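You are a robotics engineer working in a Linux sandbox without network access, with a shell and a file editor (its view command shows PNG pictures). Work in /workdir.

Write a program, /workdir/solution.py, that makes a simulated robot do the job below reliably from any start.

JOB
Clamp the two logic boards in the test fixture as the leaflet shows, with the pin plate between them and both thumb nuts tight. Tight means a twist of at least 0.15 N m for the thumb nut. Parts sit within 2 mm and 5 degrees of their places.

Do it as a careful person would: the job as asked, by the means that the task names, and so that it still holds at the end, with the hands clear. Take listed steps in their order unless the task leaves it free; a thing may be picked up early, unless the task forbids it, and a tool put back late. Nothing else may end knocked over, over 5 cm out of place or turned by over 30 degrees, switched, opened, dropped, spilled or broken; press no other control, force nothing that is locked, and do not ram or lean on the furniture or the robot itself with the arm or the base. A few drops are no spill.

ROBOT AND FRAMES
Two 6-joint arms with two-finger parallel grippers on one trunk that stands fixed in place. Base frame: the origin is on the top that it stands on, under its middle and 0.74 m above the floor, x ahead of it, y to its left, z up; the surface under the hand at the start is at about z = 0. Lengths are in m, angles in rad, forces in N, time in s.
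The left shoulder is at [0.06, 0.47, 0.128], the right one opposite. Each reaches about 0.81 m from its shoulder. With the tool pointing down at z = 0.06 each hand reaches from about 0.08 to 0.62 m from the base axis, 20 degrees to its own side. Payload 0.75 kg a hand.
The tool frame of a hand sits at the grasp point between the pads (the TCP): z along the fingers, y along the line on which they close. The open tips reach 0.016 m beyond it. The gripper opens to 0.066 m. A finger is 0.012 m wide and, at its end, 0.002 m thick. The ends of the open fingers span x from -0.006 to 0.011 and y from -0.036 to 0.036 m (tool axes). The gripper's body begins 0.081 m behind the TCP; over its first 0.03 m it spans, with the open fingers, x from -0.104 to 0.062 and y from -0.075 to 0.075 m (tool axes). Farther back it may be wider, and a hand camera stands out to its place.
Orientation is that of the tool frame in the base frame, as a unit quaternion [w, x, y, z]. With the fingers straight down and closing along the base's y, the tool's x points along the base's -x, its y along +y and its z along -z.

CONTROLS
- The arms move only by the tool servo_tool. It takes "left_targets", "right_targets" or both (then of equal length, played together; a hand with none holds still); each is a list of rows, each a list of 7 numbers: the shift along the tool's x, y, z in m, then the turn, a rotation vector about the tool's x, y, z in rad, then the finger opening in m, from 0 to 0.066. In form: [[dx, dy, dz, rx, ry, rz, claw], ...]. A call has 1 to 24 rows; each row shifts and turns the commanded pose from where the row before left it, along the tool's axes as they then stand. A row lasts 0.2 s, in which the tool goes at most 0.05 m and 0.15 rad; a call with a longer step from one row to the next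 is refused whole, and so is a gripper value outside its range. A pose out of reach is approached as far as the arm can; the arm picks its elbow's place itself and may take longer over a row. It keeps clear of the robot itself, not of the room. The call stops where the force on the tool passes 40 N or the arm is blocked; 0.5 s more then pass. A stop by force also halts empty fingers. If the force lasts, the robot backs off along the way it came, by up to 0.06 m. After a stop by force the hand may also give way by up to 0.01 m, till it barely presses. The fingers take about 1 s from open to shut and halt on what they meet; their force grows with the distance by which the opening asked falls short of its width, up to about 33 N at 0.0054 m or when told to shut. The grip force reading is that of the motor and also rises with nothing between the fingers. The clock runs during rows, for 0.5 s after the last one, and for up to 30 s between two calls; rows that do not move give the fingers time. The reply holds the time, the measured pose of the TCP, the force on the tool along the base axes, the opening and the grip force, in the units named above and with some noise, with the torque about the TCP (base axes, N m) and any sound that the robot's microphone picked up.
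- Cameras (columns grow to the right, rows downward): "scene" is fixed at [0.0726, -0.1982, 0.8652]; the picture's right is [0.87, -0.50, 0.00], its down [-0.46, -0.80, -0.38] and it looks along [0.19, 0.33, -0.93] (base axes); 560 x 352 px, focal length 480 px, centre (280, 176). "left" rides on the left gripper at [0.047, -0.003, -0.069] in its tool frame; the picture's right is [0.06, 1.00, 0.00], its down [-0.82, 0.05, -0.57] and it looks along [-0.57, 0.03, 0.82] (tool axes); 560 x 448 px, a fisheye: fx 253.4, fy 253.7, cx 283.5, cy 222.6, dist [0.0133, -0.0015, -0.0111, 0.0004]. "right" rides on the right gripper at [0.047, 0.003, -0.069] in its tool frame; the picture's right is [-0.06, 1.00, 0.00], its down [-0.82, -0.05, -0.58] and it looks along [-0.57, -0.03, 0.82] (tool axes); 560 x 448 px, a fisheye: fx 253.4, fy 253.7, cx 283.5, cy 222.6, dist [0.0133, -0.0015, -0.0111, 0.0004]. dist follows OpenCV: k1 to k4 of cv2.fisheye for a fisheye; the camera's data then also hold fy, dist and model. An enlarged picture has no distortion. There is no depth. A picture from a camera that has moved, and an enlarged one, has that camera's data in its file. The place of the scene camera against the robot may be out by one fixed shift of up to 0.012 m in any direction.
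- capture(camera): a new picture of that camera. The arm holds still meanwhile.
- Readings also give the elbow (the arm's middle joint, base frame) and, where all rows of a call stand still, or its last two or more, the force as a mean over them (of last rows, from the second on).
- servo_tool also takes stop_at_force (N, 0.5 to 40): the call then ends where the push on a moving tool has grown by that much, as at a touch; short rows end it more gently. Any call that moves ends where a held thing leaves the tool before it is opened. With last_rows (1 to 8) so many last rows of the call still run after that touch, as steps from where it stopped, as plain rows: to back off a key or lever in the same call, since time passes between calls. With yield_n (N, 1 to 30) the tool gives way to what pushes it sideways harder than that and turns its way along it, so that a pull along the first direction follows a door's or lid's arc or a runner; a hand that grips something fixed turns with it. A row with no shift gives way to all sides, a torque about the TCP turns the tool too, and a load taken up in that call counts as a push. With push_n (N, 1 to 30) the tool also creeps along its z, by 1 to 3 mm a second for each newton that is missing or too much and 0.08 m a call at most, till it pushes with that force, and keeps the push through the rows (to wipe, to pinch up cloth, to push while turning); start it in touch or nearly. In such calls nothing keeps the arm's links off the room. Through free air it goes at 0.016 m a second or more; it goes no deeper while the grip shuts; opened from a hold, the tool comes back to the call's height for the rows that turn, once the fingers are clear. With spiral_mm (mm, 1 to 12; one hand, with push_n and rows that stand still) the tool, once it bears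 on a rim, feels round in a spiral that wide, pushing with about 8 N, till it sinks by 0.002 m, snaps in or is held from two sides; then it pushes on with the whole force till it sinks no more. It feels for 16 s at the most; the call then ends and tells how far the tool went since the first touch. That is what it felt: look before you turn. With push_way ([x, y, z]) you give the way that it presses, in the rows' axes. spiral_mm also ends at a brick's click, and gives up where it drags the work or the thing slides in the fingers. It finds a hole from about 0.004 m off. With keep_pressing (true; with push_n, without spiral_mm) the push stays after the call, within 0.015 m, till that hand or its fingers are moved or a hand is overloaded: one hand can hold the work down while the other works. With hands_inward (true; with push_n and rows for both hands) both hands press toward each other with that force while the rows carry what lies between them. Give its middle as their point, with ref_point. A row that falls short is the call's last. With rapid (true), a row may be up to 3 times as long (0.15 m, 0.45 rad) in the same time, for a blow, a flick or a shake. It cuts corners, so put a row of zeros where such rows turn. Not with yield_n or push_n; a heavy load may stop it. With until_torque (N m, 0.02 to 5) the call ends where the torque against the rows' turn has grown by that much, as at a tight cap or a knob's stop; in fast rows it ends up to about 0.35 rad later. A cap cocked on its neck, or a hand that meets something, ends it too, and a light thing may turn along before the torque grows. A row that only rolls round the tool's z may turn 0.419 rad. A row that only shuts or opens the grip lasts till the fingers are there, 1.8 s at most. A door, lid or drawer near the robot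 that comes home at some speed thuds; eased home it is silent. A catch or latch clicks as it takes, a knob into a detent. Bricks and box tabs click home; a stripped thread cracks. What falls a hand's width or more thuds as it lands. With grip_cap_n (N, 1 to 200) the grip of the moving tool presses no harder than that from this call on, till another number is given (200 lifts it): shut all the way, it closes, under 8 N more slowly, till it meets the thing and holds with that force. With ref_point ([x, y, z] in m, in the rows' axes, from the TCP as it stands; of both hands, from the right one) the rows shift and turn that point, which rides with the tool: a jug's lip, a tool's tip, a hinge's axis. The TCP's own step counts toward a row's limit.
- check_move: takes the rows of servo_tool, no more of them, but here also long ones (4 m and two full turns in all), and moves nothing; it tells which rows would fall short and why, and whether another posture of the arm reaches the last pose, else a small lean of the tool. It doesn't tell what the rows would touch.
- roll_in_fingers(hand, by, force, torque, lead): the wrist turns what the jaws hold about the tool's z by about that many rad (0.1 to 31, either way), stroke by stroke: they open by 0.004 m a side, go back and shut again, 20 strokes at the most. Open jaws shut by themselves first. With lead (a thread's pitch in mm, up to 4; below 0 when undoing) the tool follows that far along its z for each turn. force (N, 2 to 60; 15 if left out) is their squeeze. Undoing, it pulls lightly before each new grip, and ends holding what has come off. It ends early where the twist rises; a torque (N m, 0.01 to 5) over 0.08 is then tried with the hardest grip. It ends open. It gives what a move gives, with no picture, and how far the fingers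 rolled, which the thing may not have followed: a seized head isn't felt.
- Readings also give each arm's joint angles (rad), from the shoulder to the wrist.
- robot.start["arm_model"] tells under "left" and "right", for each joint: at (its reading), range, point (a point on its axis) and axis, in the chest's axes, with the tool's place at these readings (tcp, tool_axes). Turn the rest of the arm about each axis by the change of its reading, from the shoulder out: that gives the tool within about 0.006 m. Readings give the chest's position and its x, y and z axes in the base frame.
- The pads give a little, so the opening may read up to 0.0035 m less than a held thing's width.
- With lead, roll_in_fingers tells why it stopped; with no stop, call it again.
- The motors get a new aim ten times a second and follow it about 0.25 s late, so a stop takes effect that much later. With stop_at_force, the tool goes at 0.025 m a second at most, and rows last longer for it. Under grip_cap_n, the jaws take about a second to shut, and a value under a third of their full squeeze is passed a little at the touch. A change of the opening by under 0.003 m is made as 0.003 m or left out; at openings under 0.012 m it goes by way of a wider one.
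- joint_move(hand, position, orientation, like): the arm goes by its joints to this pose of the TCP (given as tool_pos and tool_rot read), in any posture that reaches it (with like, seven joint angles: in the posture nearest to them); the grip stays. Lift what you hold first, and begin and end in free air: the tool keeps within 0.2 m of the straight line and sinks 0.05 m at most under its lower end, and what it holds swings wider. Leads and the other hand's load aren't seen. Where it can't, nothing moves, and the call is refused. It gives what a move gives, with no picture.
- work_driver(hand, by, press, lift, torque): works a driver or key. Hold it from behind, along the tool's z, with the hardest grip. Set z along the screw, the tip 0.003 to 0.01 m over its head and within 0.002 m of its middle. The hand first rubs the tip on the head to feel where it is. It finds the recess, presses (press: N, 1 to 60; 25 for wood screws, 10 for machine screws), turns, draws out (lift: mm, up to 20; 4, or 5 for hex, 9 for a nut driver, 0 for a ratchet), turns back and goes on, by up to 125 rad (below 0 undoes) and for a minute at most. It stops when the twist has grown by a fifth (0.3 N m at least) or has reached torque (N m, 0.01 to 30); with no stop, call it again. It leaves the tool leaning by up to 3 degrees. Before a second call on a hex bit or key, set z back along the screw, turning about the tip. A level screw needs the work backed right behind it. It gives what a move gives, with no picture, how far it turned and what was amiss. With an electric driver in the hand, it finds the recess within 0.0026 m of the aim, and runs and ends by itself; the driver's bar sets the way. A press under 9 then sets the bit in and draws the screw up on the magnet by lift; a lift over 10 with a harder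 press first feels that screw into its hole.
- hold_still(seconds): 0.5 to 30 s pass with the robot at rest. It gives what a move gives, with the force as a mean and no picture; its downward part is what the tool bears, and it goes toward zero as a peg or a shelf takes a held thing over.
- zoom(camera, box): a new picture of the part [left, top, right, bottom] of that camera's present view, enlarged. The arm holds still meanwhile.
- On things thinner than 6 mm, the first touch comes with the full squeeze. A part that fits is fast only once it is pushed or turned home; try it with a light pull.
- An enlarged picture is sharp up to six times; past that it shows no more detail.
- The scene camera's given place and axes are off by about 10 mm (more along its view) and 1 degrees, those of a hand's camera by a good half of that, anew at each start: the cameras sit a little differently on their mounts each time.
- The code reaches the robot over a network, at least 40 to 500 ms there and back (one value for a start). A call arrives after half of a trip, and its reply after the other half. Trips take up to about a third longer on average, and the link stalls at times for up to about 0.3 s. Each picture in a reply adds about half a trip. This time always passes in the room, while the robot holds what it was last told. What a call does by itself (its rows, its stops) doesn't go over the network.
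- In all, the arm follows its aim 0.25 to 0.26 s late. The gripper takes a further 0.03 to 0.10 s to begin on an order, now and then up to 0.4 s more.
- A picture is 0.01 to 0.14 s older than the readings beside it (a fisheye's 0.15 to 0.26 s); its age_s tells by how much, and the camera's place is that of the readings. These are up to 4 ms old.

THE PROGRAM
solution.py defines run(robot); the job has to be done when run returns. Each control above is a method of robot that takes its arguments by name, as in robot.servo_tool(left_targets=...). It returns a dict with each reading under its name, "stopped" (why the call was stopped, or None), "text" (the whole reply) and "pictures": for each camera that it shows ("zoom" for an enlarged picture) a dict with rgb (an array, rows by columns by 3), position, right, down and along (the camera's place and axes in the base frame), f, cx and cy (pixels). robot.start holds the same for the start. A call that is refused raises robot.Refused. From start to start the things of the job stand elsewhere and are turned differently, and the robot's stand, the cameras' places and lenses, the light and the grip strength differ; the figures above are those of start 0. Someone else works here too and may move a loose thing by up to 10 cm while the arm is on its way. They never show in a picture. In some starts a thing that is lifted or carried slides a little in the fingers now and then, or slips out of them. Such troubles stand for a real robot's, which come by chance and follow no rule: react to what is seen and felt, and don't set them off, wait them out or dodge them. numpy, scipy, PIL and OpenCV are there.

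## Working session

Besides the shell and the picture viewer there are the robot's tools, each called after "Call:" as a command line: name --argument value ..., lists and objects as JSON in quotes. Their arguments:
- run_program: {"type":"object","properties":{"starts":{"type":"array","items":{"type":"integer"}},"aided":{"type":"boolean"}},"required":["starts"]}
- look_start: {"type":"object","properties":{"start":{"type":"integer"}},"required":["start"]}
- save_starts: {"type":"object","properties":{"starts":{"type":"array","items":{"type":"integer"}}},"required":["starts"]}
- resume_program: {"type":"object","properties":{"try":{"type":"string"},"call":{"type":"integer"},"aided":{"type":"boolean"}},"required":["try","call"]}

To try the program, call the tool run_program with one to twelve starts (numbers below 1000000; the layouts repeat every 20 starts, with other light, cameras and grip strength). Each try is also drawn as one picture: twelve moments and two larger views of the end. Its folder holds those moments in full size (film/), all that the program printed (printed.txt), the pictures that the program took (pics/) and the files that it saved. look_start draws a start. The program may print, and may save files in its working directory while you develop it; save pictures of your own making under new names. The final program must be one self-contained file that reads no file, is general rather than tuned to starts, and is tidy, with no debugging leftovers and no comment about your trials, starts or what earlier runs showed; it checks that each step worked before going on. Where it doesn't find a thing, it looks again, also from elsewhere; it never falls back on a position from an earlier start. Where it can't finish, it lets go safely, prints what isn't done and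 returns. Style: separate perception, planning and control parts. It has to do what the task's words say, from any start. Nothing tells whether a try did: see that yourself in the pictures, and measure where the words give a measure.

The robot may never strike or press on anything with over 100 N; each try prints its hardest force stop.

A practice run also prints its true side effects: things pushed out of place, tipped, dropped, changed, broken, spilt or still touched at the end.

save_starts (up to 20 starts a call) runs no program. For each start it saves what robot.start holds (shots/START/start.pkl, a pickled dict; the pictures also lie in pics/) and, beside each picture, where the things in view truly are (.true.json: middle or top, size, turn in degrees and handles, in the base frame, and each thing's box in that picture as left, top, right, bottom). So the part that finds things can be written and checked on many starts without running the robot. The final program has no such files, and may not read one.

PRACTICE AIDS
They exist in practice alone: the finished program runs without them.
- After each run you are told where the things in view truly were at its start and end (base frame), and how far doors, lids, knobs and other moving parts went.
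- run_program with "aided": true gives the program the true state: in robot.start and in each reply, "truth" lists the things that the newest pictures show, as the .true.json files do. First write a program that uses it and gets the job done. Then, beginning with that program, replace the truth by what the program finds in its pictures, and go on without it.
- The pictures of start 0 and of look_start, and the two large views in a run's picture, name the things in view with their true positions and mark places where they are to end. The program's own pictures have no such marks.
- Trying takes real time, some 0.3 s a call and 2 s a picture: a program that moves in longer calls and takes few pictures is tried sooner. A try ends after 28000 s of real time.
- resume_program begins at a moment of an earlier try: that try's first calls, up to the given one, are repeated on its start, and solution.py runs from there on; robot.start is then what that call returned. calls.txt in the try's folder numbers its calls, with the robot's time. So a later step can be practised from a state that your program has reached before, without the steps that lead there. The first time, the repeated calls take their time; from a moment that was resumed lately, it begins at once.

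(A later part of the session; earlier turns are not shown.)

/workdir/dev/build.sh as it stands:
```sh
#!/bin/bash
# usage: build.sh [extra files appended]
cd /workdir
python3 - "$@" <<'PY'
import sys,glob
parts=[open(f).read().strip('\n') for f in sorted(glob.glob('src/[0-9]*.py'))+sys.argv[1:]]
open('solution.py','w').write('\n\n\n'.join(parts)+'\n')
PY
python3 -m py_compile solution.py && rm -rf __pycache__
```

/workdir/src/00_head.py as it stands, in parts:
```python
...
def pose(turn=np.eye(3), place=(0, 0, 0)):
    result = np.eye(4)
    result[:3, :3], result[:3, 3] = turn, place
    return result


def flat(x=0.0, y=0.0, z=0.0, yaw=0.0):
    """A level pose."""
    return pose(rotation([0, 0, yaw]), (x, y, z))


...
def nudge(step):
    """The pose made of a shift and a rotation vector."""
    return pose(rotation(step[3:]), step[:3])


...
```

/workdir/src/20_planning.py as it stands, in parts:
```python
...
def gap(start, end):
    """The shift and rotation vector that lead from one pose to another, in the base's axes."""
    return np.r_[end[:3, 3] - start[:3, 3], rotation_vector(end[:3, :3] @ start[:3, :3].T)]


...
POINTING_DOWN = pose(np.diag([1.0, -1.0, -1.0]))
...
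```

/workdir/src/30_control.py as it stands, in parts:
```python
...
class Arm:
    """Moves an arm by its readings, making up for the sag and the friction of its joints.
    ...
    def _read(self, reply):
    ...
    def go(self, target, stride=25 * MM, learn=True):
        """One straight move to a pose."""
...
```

Call:
run_program --starts '[1]'

```text
start 1: the program ran to its end; ended at 197 s after 169 calls; force stops 0; side effects: none; picture: runs/008_start1/film.png
truly, at the start (base frame, m): green logic board middle [0.185, 0.125, 0.016], turned -104.0 degrees; pin plate middle [0.172, -0.17, 0.017], turned -69.0 degrees; blue logic board middle [0.272, -0.175, 0.016], turned -12.0 degrees; pressure bar middle [0.27, 0.145, 0.018], turned -81.0 degrees; thumb nut middle [0.287, 0.01, 0.014], turned 124.0 degrees; thumb nut middle [0.3, -0.06, 0.014], turned 90.0 degrees; test fixture leaflet middle [0.477, -0.108, 0.133], turned -92.0 degrees; test fixture middle [0.205, -0.025, 0.035], turned -90.0 degrees; grey job board middle [0.23, -0.025, 0.007], turned -90.0 degrees; pencil middle [0.553, -0.419, 0.089], turned -29.0 degrees; pen middle [0.556, -0.45, 0.075], turned 29.0 degrees; marker pen middle [0.583, -0.418, 0.072], turned 17.0 degrees; pen middle [0.605, -0.421, 0.075], turned -152.0 degrees
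truly, at the end (base frame, m): green logic board middle [0.185, 0.125, 0.016], turned -104.0 degrees; pin plate middle [0.172, -0.17, 0.017], turned -69.0 degrees; blue logic board middle [0.272, -0.175, 0.016], turned -12.0 degrees; pressure bar middle [0.27, 0.145, 0.018], turned -81.0 degrees; thumb nut middle [0.287, 0.01, 0.014], turned 124.0 degrees; thumb nut middle [0.3, -0.06, 0.014], turned 90.0 degrees; pencil middle [0.553, -0.419, 0.089], turned -29.0 degrees; test fixture leaflet middle [0.477, -0.108, 0.133], turned -92.0 degrees; pen middle [0.556, -0.45, 0.075], turned 29.0 degrees; marker pen middle [0.583, -0.418, 0.072], turned 17.0 degrees; pen middle [0.58, -0.462, 0.075], turned 91.0 degrees; tissue box middle [0.55, 0.505, 0.085], turned -82.0 degrees; pen middle [0.605, -0.421, 0.075], turned -152.0 degrees; pencil middle [0.608, -0.45, 0.089], turned 150.0 degrees; pen pot middle [0.581, -0.434, 0.049], turned -90.0 degrees; test fixture middle [0.205, -0.025, 0.035], turned -90.0 degrees
 [1.5 0.8 1.1 0.6 0.9 0.7 0.3 0.4 0.3 0.6 0.6 0.2 1.3] z [-1.  -0.7  0.6 -0.2 -0.3  0.8 -0.6 -0.3 -0.6  0.2  0.6  0.2  0.3] yaw [ 6. -1. -1. -1.  0.  0. -3.  0.  3.  1. -3. -3.  0.]
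 lat [1.8 0.4 0.3 0.2 0.2 0.4 0.4 0.9 0.7 0.4 0.6 0.4 1.6] z [ 1.2 -0.8 -0.6 -0.4  0.  -0.2 -0.5 -1.1  0.8  1.6 -0.6 -1.1 -0.4] yaw [ 0. -3.  0.  3.  3.  3.  0.  3. -3. -1. -1.  1. -3.]
 bias [  0.9 -15.8  -6.4  -0.7  -0.1   0.3] play [ 2.3 11.5  6.7  2.9  3.9  0.2]
left travel [ 1.1 -0.3 -2.1  5.7  2.8 -5.7]
 lat [1.  1.2 0.8 0.4 0.3 0.6 0.6 0.9 0.5 0.8 0.6 0.3 1.6] z [-5.5 -3.3 -2.7  1.3  0.2  1.5 -1.2  0.5  0.  -2.9 -0.9  1.  -0.2] yaw [-6.  6.  3.  3. -3. -3.  0.  0. -1. -1.  0. -1.  0.]
 lat [1.7 0.8 0.5 0.6 0.7 0.9 0.3 0.6 0.5 0.1 0.4 0.6 0.4] z [ 4.6 -0.6 -0.6 -0.6 -0.4  0.1  1.8 -0.1 -1.7 -1.4  0.8 -2.8  1.7] yaw [-1. -1.  1.  3.  3.  3.  0.  0.  0.  0.  0.  0.  1.]
 lat [0.7 1.  0.5 0.9 0.3 0.5 0.7 1.1 0.4 0.9 0.7 0.2 0.5] z [ 1.8 -2.3  0.5  0.6 -0.5 -0.3  1.8  2.8  0.5 -0.3  1.3 -1.2 -2.8] yaw [ 0. -3.  3. -1. -3.  3.  3. -6. -3.  3.  3.  1.  1.]
 bias [ -0.9 -20.   -8.    1.9   1.8  -1.9] play [ 2.9 14.4  8.1  2.8  3.   4.5]
right travel [ -0.8  -1.9  -5.9 -11.3   5.7  -5.7]
 lat [5.  0.9 0.4 1.3 0.7 0.6 2.6 1.1 1.  2.2 1.  0.7 0.8] z [-4.7 -0.5  0.2 -2.1 -1.2 -0.8 -2.  -1.6 -0.  -2.1 -0.3 -1.2 -1.5] yaw [ 3.  3. -0. -0. -0. -0. -0.  1. -0. -0. -0.  3. -6.]
 lat [1.2 0.5 1.5 1.2 0.9 0.7 0.5 0.4 1.  0.5 0.5 0.  0.8] z [-1.5  0.8  1.4 -1.5 -0.4  0.6 -0.   1.4  1.2 -1.4  0.2  0.1  0.5] yaw [ 3.  3. -0. -0. -0. -0. -0. -0. -0. -0. -0. -0.  1.]
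 lat [2.  1.4 1.1 1.2 1.5 2.2 0.6 0.1 0.5 0.6 1.3 0.8 1. ] z [ 1.2 -0.6  0.6 -1.1 -0.6  1.4  0.6 -0.7  1.  -0.6 -1.7 -0.1  0.2] yaw [-1. -3. -0.  3. -3. -3.  6. -3. -1. -3.  3. -0. -3.]
 bias [  0.5 -13.6  -7.4   0.5  -1.   -0.4] play [3.3 9.7 8.  2.1 3.8 2.8]
right travel [-1.   0.3 -0.6 -1.4  4.2  5.7]
 lat [1.5 1.3 1.  1.  0.1 1.1 0.9 1.2 0.7 0.3 0.6 0.9 1.6] z [-1.8 -1.4  0.4 -1.4 -1.2  1.4 -0.1  0.3  2.   1.5 -1.9 -0.3 -1.8] yaw [-1. -3.  3. -3. -0. -0. -0. -0. -1. -3.  6.  6. -3.]
 lat [1.1 1.6 1.2 0.4 1.  1.1 1.2 0.5 0.2 0.5 0.6 1.  2.2] z [-4.  -3.7  0.8 -1.6  0.8  0.4  1.8  1.6  2.2 -4.9 -2.9 -3.  -0.2] yaw [-1.  3. -3.  1.  3. -3. -3.  3.  3. -3.  3.  1.  3.]
 lat [1.1 0.3 0.9 0.5 0.4 1.  0.9 0.4 0.6 0.7 0.5 0.5 1.5] z [ 0.5 -0.4 -0.3 -2.2 -0.7 -0.3 -0.5  1.1  0.7  0.6 -1.4  0.3  0.6] yaw [-3. -3. -1. -3.  3.  3. -3. -3.  3.  3. -0. -6.  1.]
 bias [  0.4 -23.2  -4.    0.4  -3.6   0.3] play [ 2.2 15.5  8.9  1.9  3.1  1.4]
```

```bash
cd /workdir; head -45 runs/008_start1/printed.txt
```

```text
every row is in reach
clock: 1.3
left_tool_pos: [0.3317, 0.3183, 0.2431]
left_tool_rot: [-0.011, 0.0, 1.0, 0.006]
left_ft_force: [3.0, -0.8, 0.9]
left_moment: [0.04, 0.08, -0.04]
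left_grip_width: 0.066
left_grasp_force: 0.0
left_joint angles: [0.51, -0.143, 0.0, 1.682, -0.002, 1.627, 0.508]
left_elbow: [0.074, 0.4619, 0.4331]
right_tool_pos: [0.3101, -0.1694, 0.2876]
right_tool_rot: [-0.004, -0.003, 1.0, -0.006]
right_ft_force: [0.4, 1.0, 1.6]
right_moment: [-0.02, 0.05, 0.0]
right_grip_width: 0.066
right_grasp_force: 0.0
right_joint angles: [0.878, 0.145, 0.0, 1.185, -0.002, 1.826, 0.871]
right_elbow: [0.1258, -0.3911, 0.4161]
chest position: [-0.0, -0.0001, 0.1279]
chest axes: [[1.0, 0.0, 0.0], [0.0, 1.0, 0.0], [0.0, 0.0, 1.0]]
jm err [ 1.7 -1.7 -6.9 12.  22.   0. ]
after zero [ 1.3 -1.5 -6.7 12.  20.   0. ]
jm err [  2.2   1.5  -6.  -10.   18.   -4. ]
after zero [  1.3   1.   -6.4 -10.   18.   -2. ]
left travel [-0.8 -0.6 -5.1  9.9  4.2  1.4]
 lat [4.1 0.6 0.8 0.8 1.2 0.9 1.8 2.1 0.9 0.5 1.2 1.1 3. ] z [-5.4 -2.  -1.3  0.4 -0.6 -0.6 -3.2 -1.2  0.1 -0.4 -0.1 -1.6 -2. ] yaw [-3.  3.  3.  0.  0.  0.  0.  0.  0.  0.  3. -6.  3.]
 lat [1.5 0.8 1.1 0.6 0.9 0.7 0.3 0.4 0.3 0.6 0.6 0.2 1.3] z [-1.  -0.7  0.6 -0.2 -0.3  0.8 -0.6 -0.3 -0.6  0.2  0.6  0.2  0.3] yaw [ 6. -1. -1. -1.  0.  0. -3.  0.  3.  1. -3. -3.  0.]
 lat [1.8 0.4 0.3 0.2 0.2 0.4 0.4 0.9 0.7 0.4 0.6 0.4 1.6] z [ 1.2 -0.8 -0.6 -0.4  0.  -0.2 -0.5 -1.1  0.8  1.6 -0.6 -1.1 -0.4] yaw [ 0. -3.  0.  3.  3.  3.  0.  3. -3. -1. -1.  1. -3.]
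 bias [  0.9 -15.8  -6.4  -0.7  -0.1   0.3] play [ 2.3 11.5  6.7  2.9  3.9  0.2]
left travel [ 1.1 -0.3 -2.1  5.7  2.8 -5.7]
 lat [1.  1.2 0.8 0.4 0.3 0.6 0.6 0.9 0.5 0.8 0.6 0.3 1.6] z [-5.5 -3.3 -2.7  1.3  0.2  1.5 -1.2  0.5  0.  -2.9 -0.9  1.  -0.2] yaw [-6.  6.  3.  3. -3. -3.  0.  0. -1. -1.  0. -1.  0.]
 lat [1.7 0.8 0.5 0.6 0.7 0.9 0.3 0.6 0.5 0.1 0.4 0.6 0.4] z [ 4.6 -0.6 -0.6 -0.6 -0.4  0.1  1.8 -0.1 -1.7 -1.4  0.8 -2.8  1.7] yaw [-1. -1.  1.  3.  3.  3.  0.  0.  0.  0.  0.  0.  1.]
 lat [0.7 1.  0.5 0.9 0.3 0.5 0.7 1.1 0.4 0.9 0.7 0.2 0.5] z [ 1.8 -2.3  0.5  0.6 -0.5 -0.3  1.8  2.8  0.5 -0.3  1.3 -1.2 -2.8] yaw [ 0. -3.  3. -1. -3.  3.  3. -6. -3.  3.  3.  1.  1.]
 bias [ -0.9 -20.   -8.    1.9   1.8  -1.9] play [ 2.9 14.4  8.1  2.8  3.   4.5]
right travel [ -0.8  -1.9  -5.9 -11.3   5.7  -5.7]
 lat [5.  0.9 0.4 1.3 0.7 0.6 2.6 1.1 1.  2.2 1.  0.7 0.8] z [-4.7 -0.5  0.2 -2.1 -1.2 -0.8 -2.  -1.6 -0.  -2.1 -0.3 -1.2 -1.5] yaw [ 3.  3. -0. -0. -0. -0. -0.  1. -0. -0. -0.  3. -6.]
 lat [1.2 0.5 1.5 1.2 0.9 0.7 0.5 0.4 1.  0.5 0.5 0.  0.8] z [-1.5  0.8  1.4 -1.5 -0.4  0.6 -0.   1.4  1.2 -1.4  0.2  0.1  0.5] yaw [ 3.  3. -0. -0. -0. -0. -0. -0. -0. -0. -0. -0.  1.]
 lat [2.  1.4 1.1 1.2 1.5 2.2 0.6 0.1 0.5 0.6 1.3 0.8 1. ] z [ 1.2 -0.6  0.6 -1.1 -0.6  1.4  0.6 -0.7  1.  -0.6 -1.7 -0.1  0.2] yaw [-1. -3. -0.  3. -3. -3.  6. -3. -1. -3.  3. -0. -3.]
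 bias [  0.5 -13.6  -7.4   0.5  -1.   -0.4] play [3.3 9.7 8.  2.1 3.8 2.8]
right travel [-1.   0.3 -0.6 -1.4  4.2  5.7]
 lat [1.5 1.3 1.  1.  0.1 1.1 0.9 1.2 0.7 0.3 0.6 0.9 1.6] z [-1.8 -1.4  0.4 -1.4 -1.2  1.4 -0.1  0.3  2.   1.5 -1.9 -0.3 -1.8] yaw [-1. -3.  3. -3. -0. -0. -0. -0. -1. -3.  6.  6. -3.]
 lat [1.1 1.6 1.2 0.4 1.  1.1 1.2 0.5 0.2 0.5 0.6 1.  2.2] z [-4.  -3.7  0.8 -1.6  0.8  0.4  1.8  1.6  2.2 -4.9 -2.9 -3.  -0.2] yaw [-1.  3. -3.  1.  3. -3. -3.  3.  3. -3.  3.  1.  3.]
 lat [1.1 0.3 0.9 0.5 0.4 1.  0.9 0.4 0.6 0.7 0.5 0.5 1.5] z [ 0.5 -0.4 -0.3 -2.2 -0.7 -0.3 -0.5  1.1  0.7  0.6 -1.4  0.3  0.6] yaw [-3. -3. -1. -3.  3.  3. -3. -3.  3.  3. -0. -6.  1.]
 bias [  0.4 -23.2  -4.    0.4  -3.6   0.3] play [ 2.2 15.5  8.9  1.9  3.1  1.4]
```

```bash
cd /workdir; cat > dev/exp4.py <<'EOF'
import pickle
def run(robot):
    np.set_printoptions(suppress=True,precision=1,linewidth=200)
    A={s:Arm(robot,s) for s in ('left','right')};log=[]
    for s,sg in (('left',1),('right',-1)):
        r=robot.joint_move(hand=s,position=[0.33,0.32*sg,0.25],orientation=[0,0,1,0]);A[s]._read(r);A[s].command=pose(np.diag([-1.,1,-1]),[0.33,0.32*sg,0.25])
    a=A['right'];a.bias[1:3]=-.02,-.007
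    T=flat(.205,-.025,.14,-np.pi/2)@POINTING_DOWN
    a.go(flat(z=.03)@T);a.go(T);a.go(T)
    def trial(tag,rows,n=14,**kw):
        P=[]
        for k in range(n):
            rr=rows(k) if callable(rows) else rows
            r=robot.servo_tool(right_targets=[list(x)+[0.066] for x in rr],**kw);p0=a.reading;q0=a.joints;a._read(r);P.append(np.r_[gap(p0,a.reading),a.joints-q0])
            for x in rr: a.command=a.command@nudge(np.array(x))
        P=np.array(P)*1e3;log.append((tag,P));print(tag,'mean',P.mean(0)[:3],'std',P[2:].std(0).round(2).tolist())
    Z=[0.]*6
    def up(): a.go(flat(z=.02)@T);a.go(T)
    trial('zero',[Z],6)
    trial('tiny1e-5',[[0,0,1e-5,0,0,0]])
    trial('tiny1e-4',[[0,0,1e-4,0,0,0]])
    up();trial('3e-4',[[0,0,3e-4,0,0,0]])
    up();trial('1e-3',[[0,0,1e-3,0,0,0]])
    up();trial('1e-3+zeros',[[0,0,1e-3,0,0,0],Z,Z])
    up();trial('10x1e-4',[[0,0,1e-4,0,0,0]]*10)
    up();trial('1e-3 stop',[[0,0,1e-3,0,0,0]],stop_at_force=30)
    up();trial('1e-3 yield',[[0,0,1e-3,0,0,0]],yield_n=30)
    up();trial('3e-3',[[0,0,3e-3,0,0,0]],n=10)
    up();trial('ref',[[0,0,1e-3,0,0,0]],ref_point=[0,0,0.015])
    pickle.dump(log,open('log.pkl','wb'))
EOF
dev/build.sh dev/exp4.py
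```

```text
(no output)
```

Call:
run_program --starts '[1]'

```text
start 1: the program ran to its end; ended at 174 s after 163 calls; force stops 0; side effects: none; picture: runs/009_start1/film.png
truly, at the start (base frame, m): green logic board middle [0.185, 0.125, 0.016], turned -104.0 degrees; pin plate middle [0.172, -0.17, 0.017], turned -69.0 degrees; blue logic board middle [0.272, -0.175, 0.016], turned -12.0 degrees; pressure bar middle [0.27, 0.145, 0.018], turned -81.0 degrees; thumb nut middle [0.287, 0.01, 0.014], turned 124.0 degrees; thumb nut middle [0.3, -0.06, 0.014], turned 90.0 degrees; test fixture leaflet middle [0.477, -0.108, 0.133], turned -92.0 degrees; test fixture middle [0.205, -0.025, 0.035], turned -90.0 degrees; grey job board middle [0.23, -0.025, 0.007], turned -90.0 degrees; pencil middle [0.553, -0.419, 0.089], turned -29.0 degrees; pen middle [0.556, -0.45, 0.075], turned 29.0 degrees; marker pen middle [0.583, -0.418, 0.072], turned 17.0 degrees; pen middle [0.605, -0.421, 0.075], turned -152.0 degrees
truly, at the end (base frame, m): green logic board middle [0.185, 0.125, 0.016], turned -104.0 degrees; pin plate middle [0.172, -0.17, 0.017], turned -69.0 degrees; blue logic board middle [0.272, -0.175, 0.016], turned -12.0 degrees; pressure bar middle [0.27, 0.145, 0.018], turned -81.0 degrees; thumb nut middle [0.287, 0.01, 0.014], turned 124.0 degrees; thumb nut middle [0.3, -0.06, 0.014], turned 90.0 degrees; test fixture middle [0.205, -0.025, 0.035], turned -90.0 degrees; grey job board middle [0.23, -0.025, 0.007], turned -90.0 degrees; test fixture leaflet middle [0.477, -0.108, 0.133], turned -92.0 degrees; tissue box middle [0.55, 0.505, 0.085], turned -82.0 degrees
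zero mean [0.1 0.1 0.2] std [0.1, 0.07, 0.0, 0.61, 0.61, 0.0, 0.14, 0.59, 0.93, 0.4, 1.07, 0.17]
tiny1e-5 mean [-0.   0.   0.1] std [0.03, 0.08, 0.06, 0.84, 0.39, 0.0, 0.26, 0.65, 1.02, 0.53, 1.15, 0.33]
tiny1e-4 mean [0. 0. 0.] std [0.05, 0.1, 0.07, 0.53, 1.0, 0.0, 0.43, 0.24, 0.38, 1.07, 0.53, 0.57]
3e-4 mean [ 0.1 -0.  -0.4] std [0.24, 0.17, 0.3, 1.31, 0.7, 0.39, 0.73, 0.82, 1.23, 0.73, 1.92, 1.06]
1e-3 mean [-0.1  0.1 -1.1] std [0.29, 0.28, 0.55, 1.87, 1.22, 0.53, 0.83, 1.25, 2.14, 1.35, 1.67, 0.7]
1e-3+zeros mean [ 0.  -0.  -0.9] std [0.15, 0.19, 0.47, 0.82, 0.82, 0.0, 0.59, 0.74, 1.74, 0.83, 1.52, 0.72]
10x1e-4 mean [ 0.1 -0.1 -1.2] std [0.19, 0.31, 0.51, 1.43, 0.91, 0.0, 0.24, 0.71, 1.46, 0.53, 1.37, 0.27]
1e-3 stop mean [-0.1  0.  -0.8] std [0.2, 0.49, 0.73, 1.74, 0.69, 0.7, 0.26, 1.24, 3.51, 0.52, 2.52, 0.69]
1e-3 yield mean [-0. -0. -1.] std [0.12, 0.18, 0.35, 1.15, 0.78, 0.0, 0.45, 1.32, 1.62, 0.83, 1.59, 0.57]
3e-3 mean [ 0.1  0.1 -3.1] std [0.17, 0.64, 0.36, 2.0, 0.0, 0.0, 0.29, 1.53, 2.47, 0.63, 1.41, 0.35]
ref mean [ 0.  -0.1 -0.8] std [0.16, 0.35, 0.58, 1.47, 1.07, 0.0, 0.37, 1.12, 2.45, 1.01, 1.64, 0.52]
```

```bash
cd /workdir; python3 - <<'EOF'
s=open('dev/exp4.py').read()
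i=s.index("    trial('zero'");j=s.index("    pickle.dump")
s=s[:i]+'''    for m in (3e-4,1e-3,2e-3,4e-3,1e-2,4e-2):
        up();trial(f'rz{m}',[[0,0,0,0,0,m]],n=12)
    for m in (1e-3,4e-3):
        up();trial(f'ry{m}',[[0,0,0,0,m,0]],n=16)
        up();trial(f'rx{m}',[[0,0,0,m,0,0]],n=16)
    for m in (3e-4,1e-3,3e-3):
        up();trial(f'y{m}',[[0,m,0,0,0,0]],n=16)
    up();trial(f'x1e-3',[[1e-3,0,0,0,0,0]],n=20)
    up();trial(f'outback',[[0,0,0,0,0,.02],[0,0,0,0,0,-.02]],n=12)
'''+s[j:]
open('dev/exp4.py','w').write(s)
EOF
dev/build.sh dev/exp4.py
```

```text
(no output)
```

Call:
run_program --starts '[1]'

```text
start 1: the program ran to its end; ended at 223 s after 251 calls; force stops 0; side effects: none; picture: runs/010_start1/film.png
truly, at the start (base frame, m): green logic board middle [0.185, 0.125, 0.016], turned -104.0 degrees; pin plate middle [0.172, -0.17, 0.017], turned -69.0 degrees; blue logic board middle [0.272, -0.175, 0.016], turned -12.0 degrees; pressure bar middle [0.27, 0.145, 0.018], turned -81.0 degrees; thumb nut middle [0.287, 0.01, 0.014], turned 124.0 degrees; thumb nut middle [0.3, -0.06, 0.014], turned 90.0 degrees; test fixture leaflet middle [0.477, -0.108, 0.133], turned -92.0 degrees; test fixture middle [0.205, -0.025, 0.035], turned -90.0 degrees; grey job board middle [0.23, -0.025, 0.007], turned -90.0 degrees; pencil middle [0.553, -0.419, 0.089], turned -29.0 degrees; pen middle [0.556, -0.45, 0.075], turned 29.0 degrees; marker pen middle [0.583, -0.418, 0.072], turned 17.0 degrees; pen middle [0.605, -0.421, 0.075], turned -152.0 degrees
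truly, at the end (base frame, m): green logic board middle [0.185, 0.125, 0.016], turned -104.0 degrees; pin plate middle [0.172, -0.17, 0.017], turned -69.0 degrees; blue logic board middle [0.272, -0.175, 0.016], turned -12.0 degrees; pressure bar middle [0.27, 0.145, 0.018], turned -81.0 degrees; thumb nut middle [0.287, 0.01, 0.014], turned 124.0 degrees; thumb nut middle [0.3, -0.06, 0.014], turned 90.0 degrees; test fixture middle [0.205, -0.025, 0.035], turned -90.0 degrees; grey job board middle [0.23, -0.025, 0.007], turned -90.0 degrees; test fixture leaflet middle [0.477, -0.108, 0.133], turned -92.0 degrees; tissue box middle [0.55, 0.505, 0.085], turned -82.0 degrees
rz0.0003 mean [ 0.  -0.  -0.4] std [0.11, 0.08, 0.59, 1.45, 0.43, 0.42, 0.33, 1.5, 1.25, 0.26, 1.27, 0.36]
rz0.001 mean [ 0.1 -0.  -0.3] std [0.2, 0.07, 0.28, 1.39, 0.57, 1.27, 0.41, 1.08, 1.46, 0.54, 1.72, 1.2]
rz0.002 mean [ 0.  -0.  -0.4] std [0.12, 0.21, 0.49, 1.43, 1.58, 2.84, 0.51, 0.8, 0.85, 1.67, 0.43, 3.04]
rz0.004 mean [ 0.  -0.  -0.4] std [0.25, 0.32, 0.35, 2.7, 1.92, 3.8, 1.08, 1.36, 1.68, 1.97, 2.51, 3.69]
rz0.01 mean [ 0.1 -0.2 -0.3] std [0.17, 0.45, 0.18, 3.3, 1.68, 5.07, 0.46, 1.23, 1.59, 1.12, 3.62, 5.03]
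rz0.04 mean [ 0.2  0.  -0.4] std [0.34, 0.13, 0.09, 0.89, 0.65, 2.29, 0.78, 0.81, 1.22, 0.49, 1.38, 2.65]
ry0.001 mean [-0.  -0.1 -0.3] std [0.17, 0.28, 0.74, 3.11, 1.55, 1.07, 0.64, 2.04, 1.32, 1.35, 2.6, 1.09]
rx0.001 mean [-0.1 -0.1 -0.2] std [0.22, 0.29, 0.6, 1.29, 2.03, 1.3, 1.0, 0.7, 2.57, 2.29, 2.09, 1.87]
ry0.004 mean [-0.  -0.1 -0.4] std [0.35, 0.5, 0.31, 2.88, 1.81, 0.5, 0.84, 2.65, 4.14, 1.61, 4.16, 0.55]
rx0.004 mean [ 0.  -0.  -0.4] std [0.38, 0.12, 0.38, 1.01, 3.24, 0.49, 1.48, 0.53, 1.36, 3.29, 1.88, 1.84]
y0.0003 mean [-0.2 -0.  -0.3] std [0.34, 0.09, 0.15, 0.64, 0.73, 0.79, 0.71, 0.48, 1.04, 0.64, 1.04, 1.03]
y0.001 mean [-0.9  0.  -0.4] std [0.51, 0.37, 0.46, 1.55, 1.29, 0.93, 1.42, 0.56, 1.71, 1.43, 1.2, 1.07]
y0.003 mean [-3.   0.1 -0.8] std [0.68, 0.51, 1.09, 2.59, 1.15, 1.07, 1.38, 1.61, 3.07, 0.95, 1.57, 1.8]
x1e-3 mean [ 0.  -1.  -0.6] std [0.41, 0.57, 0.99, 2.08, 0.94, 0.47, 1.02, 1.9, 3.56, 0.93, 2.17, 1.22]
outback mean [-0.2 -0.  -0.5] std [0.37, 0.56, 0.12, 3.04, 2.08, 4.21, 0.42, 1.04, 1.66, 1.22, 3.85, 4.52]
```

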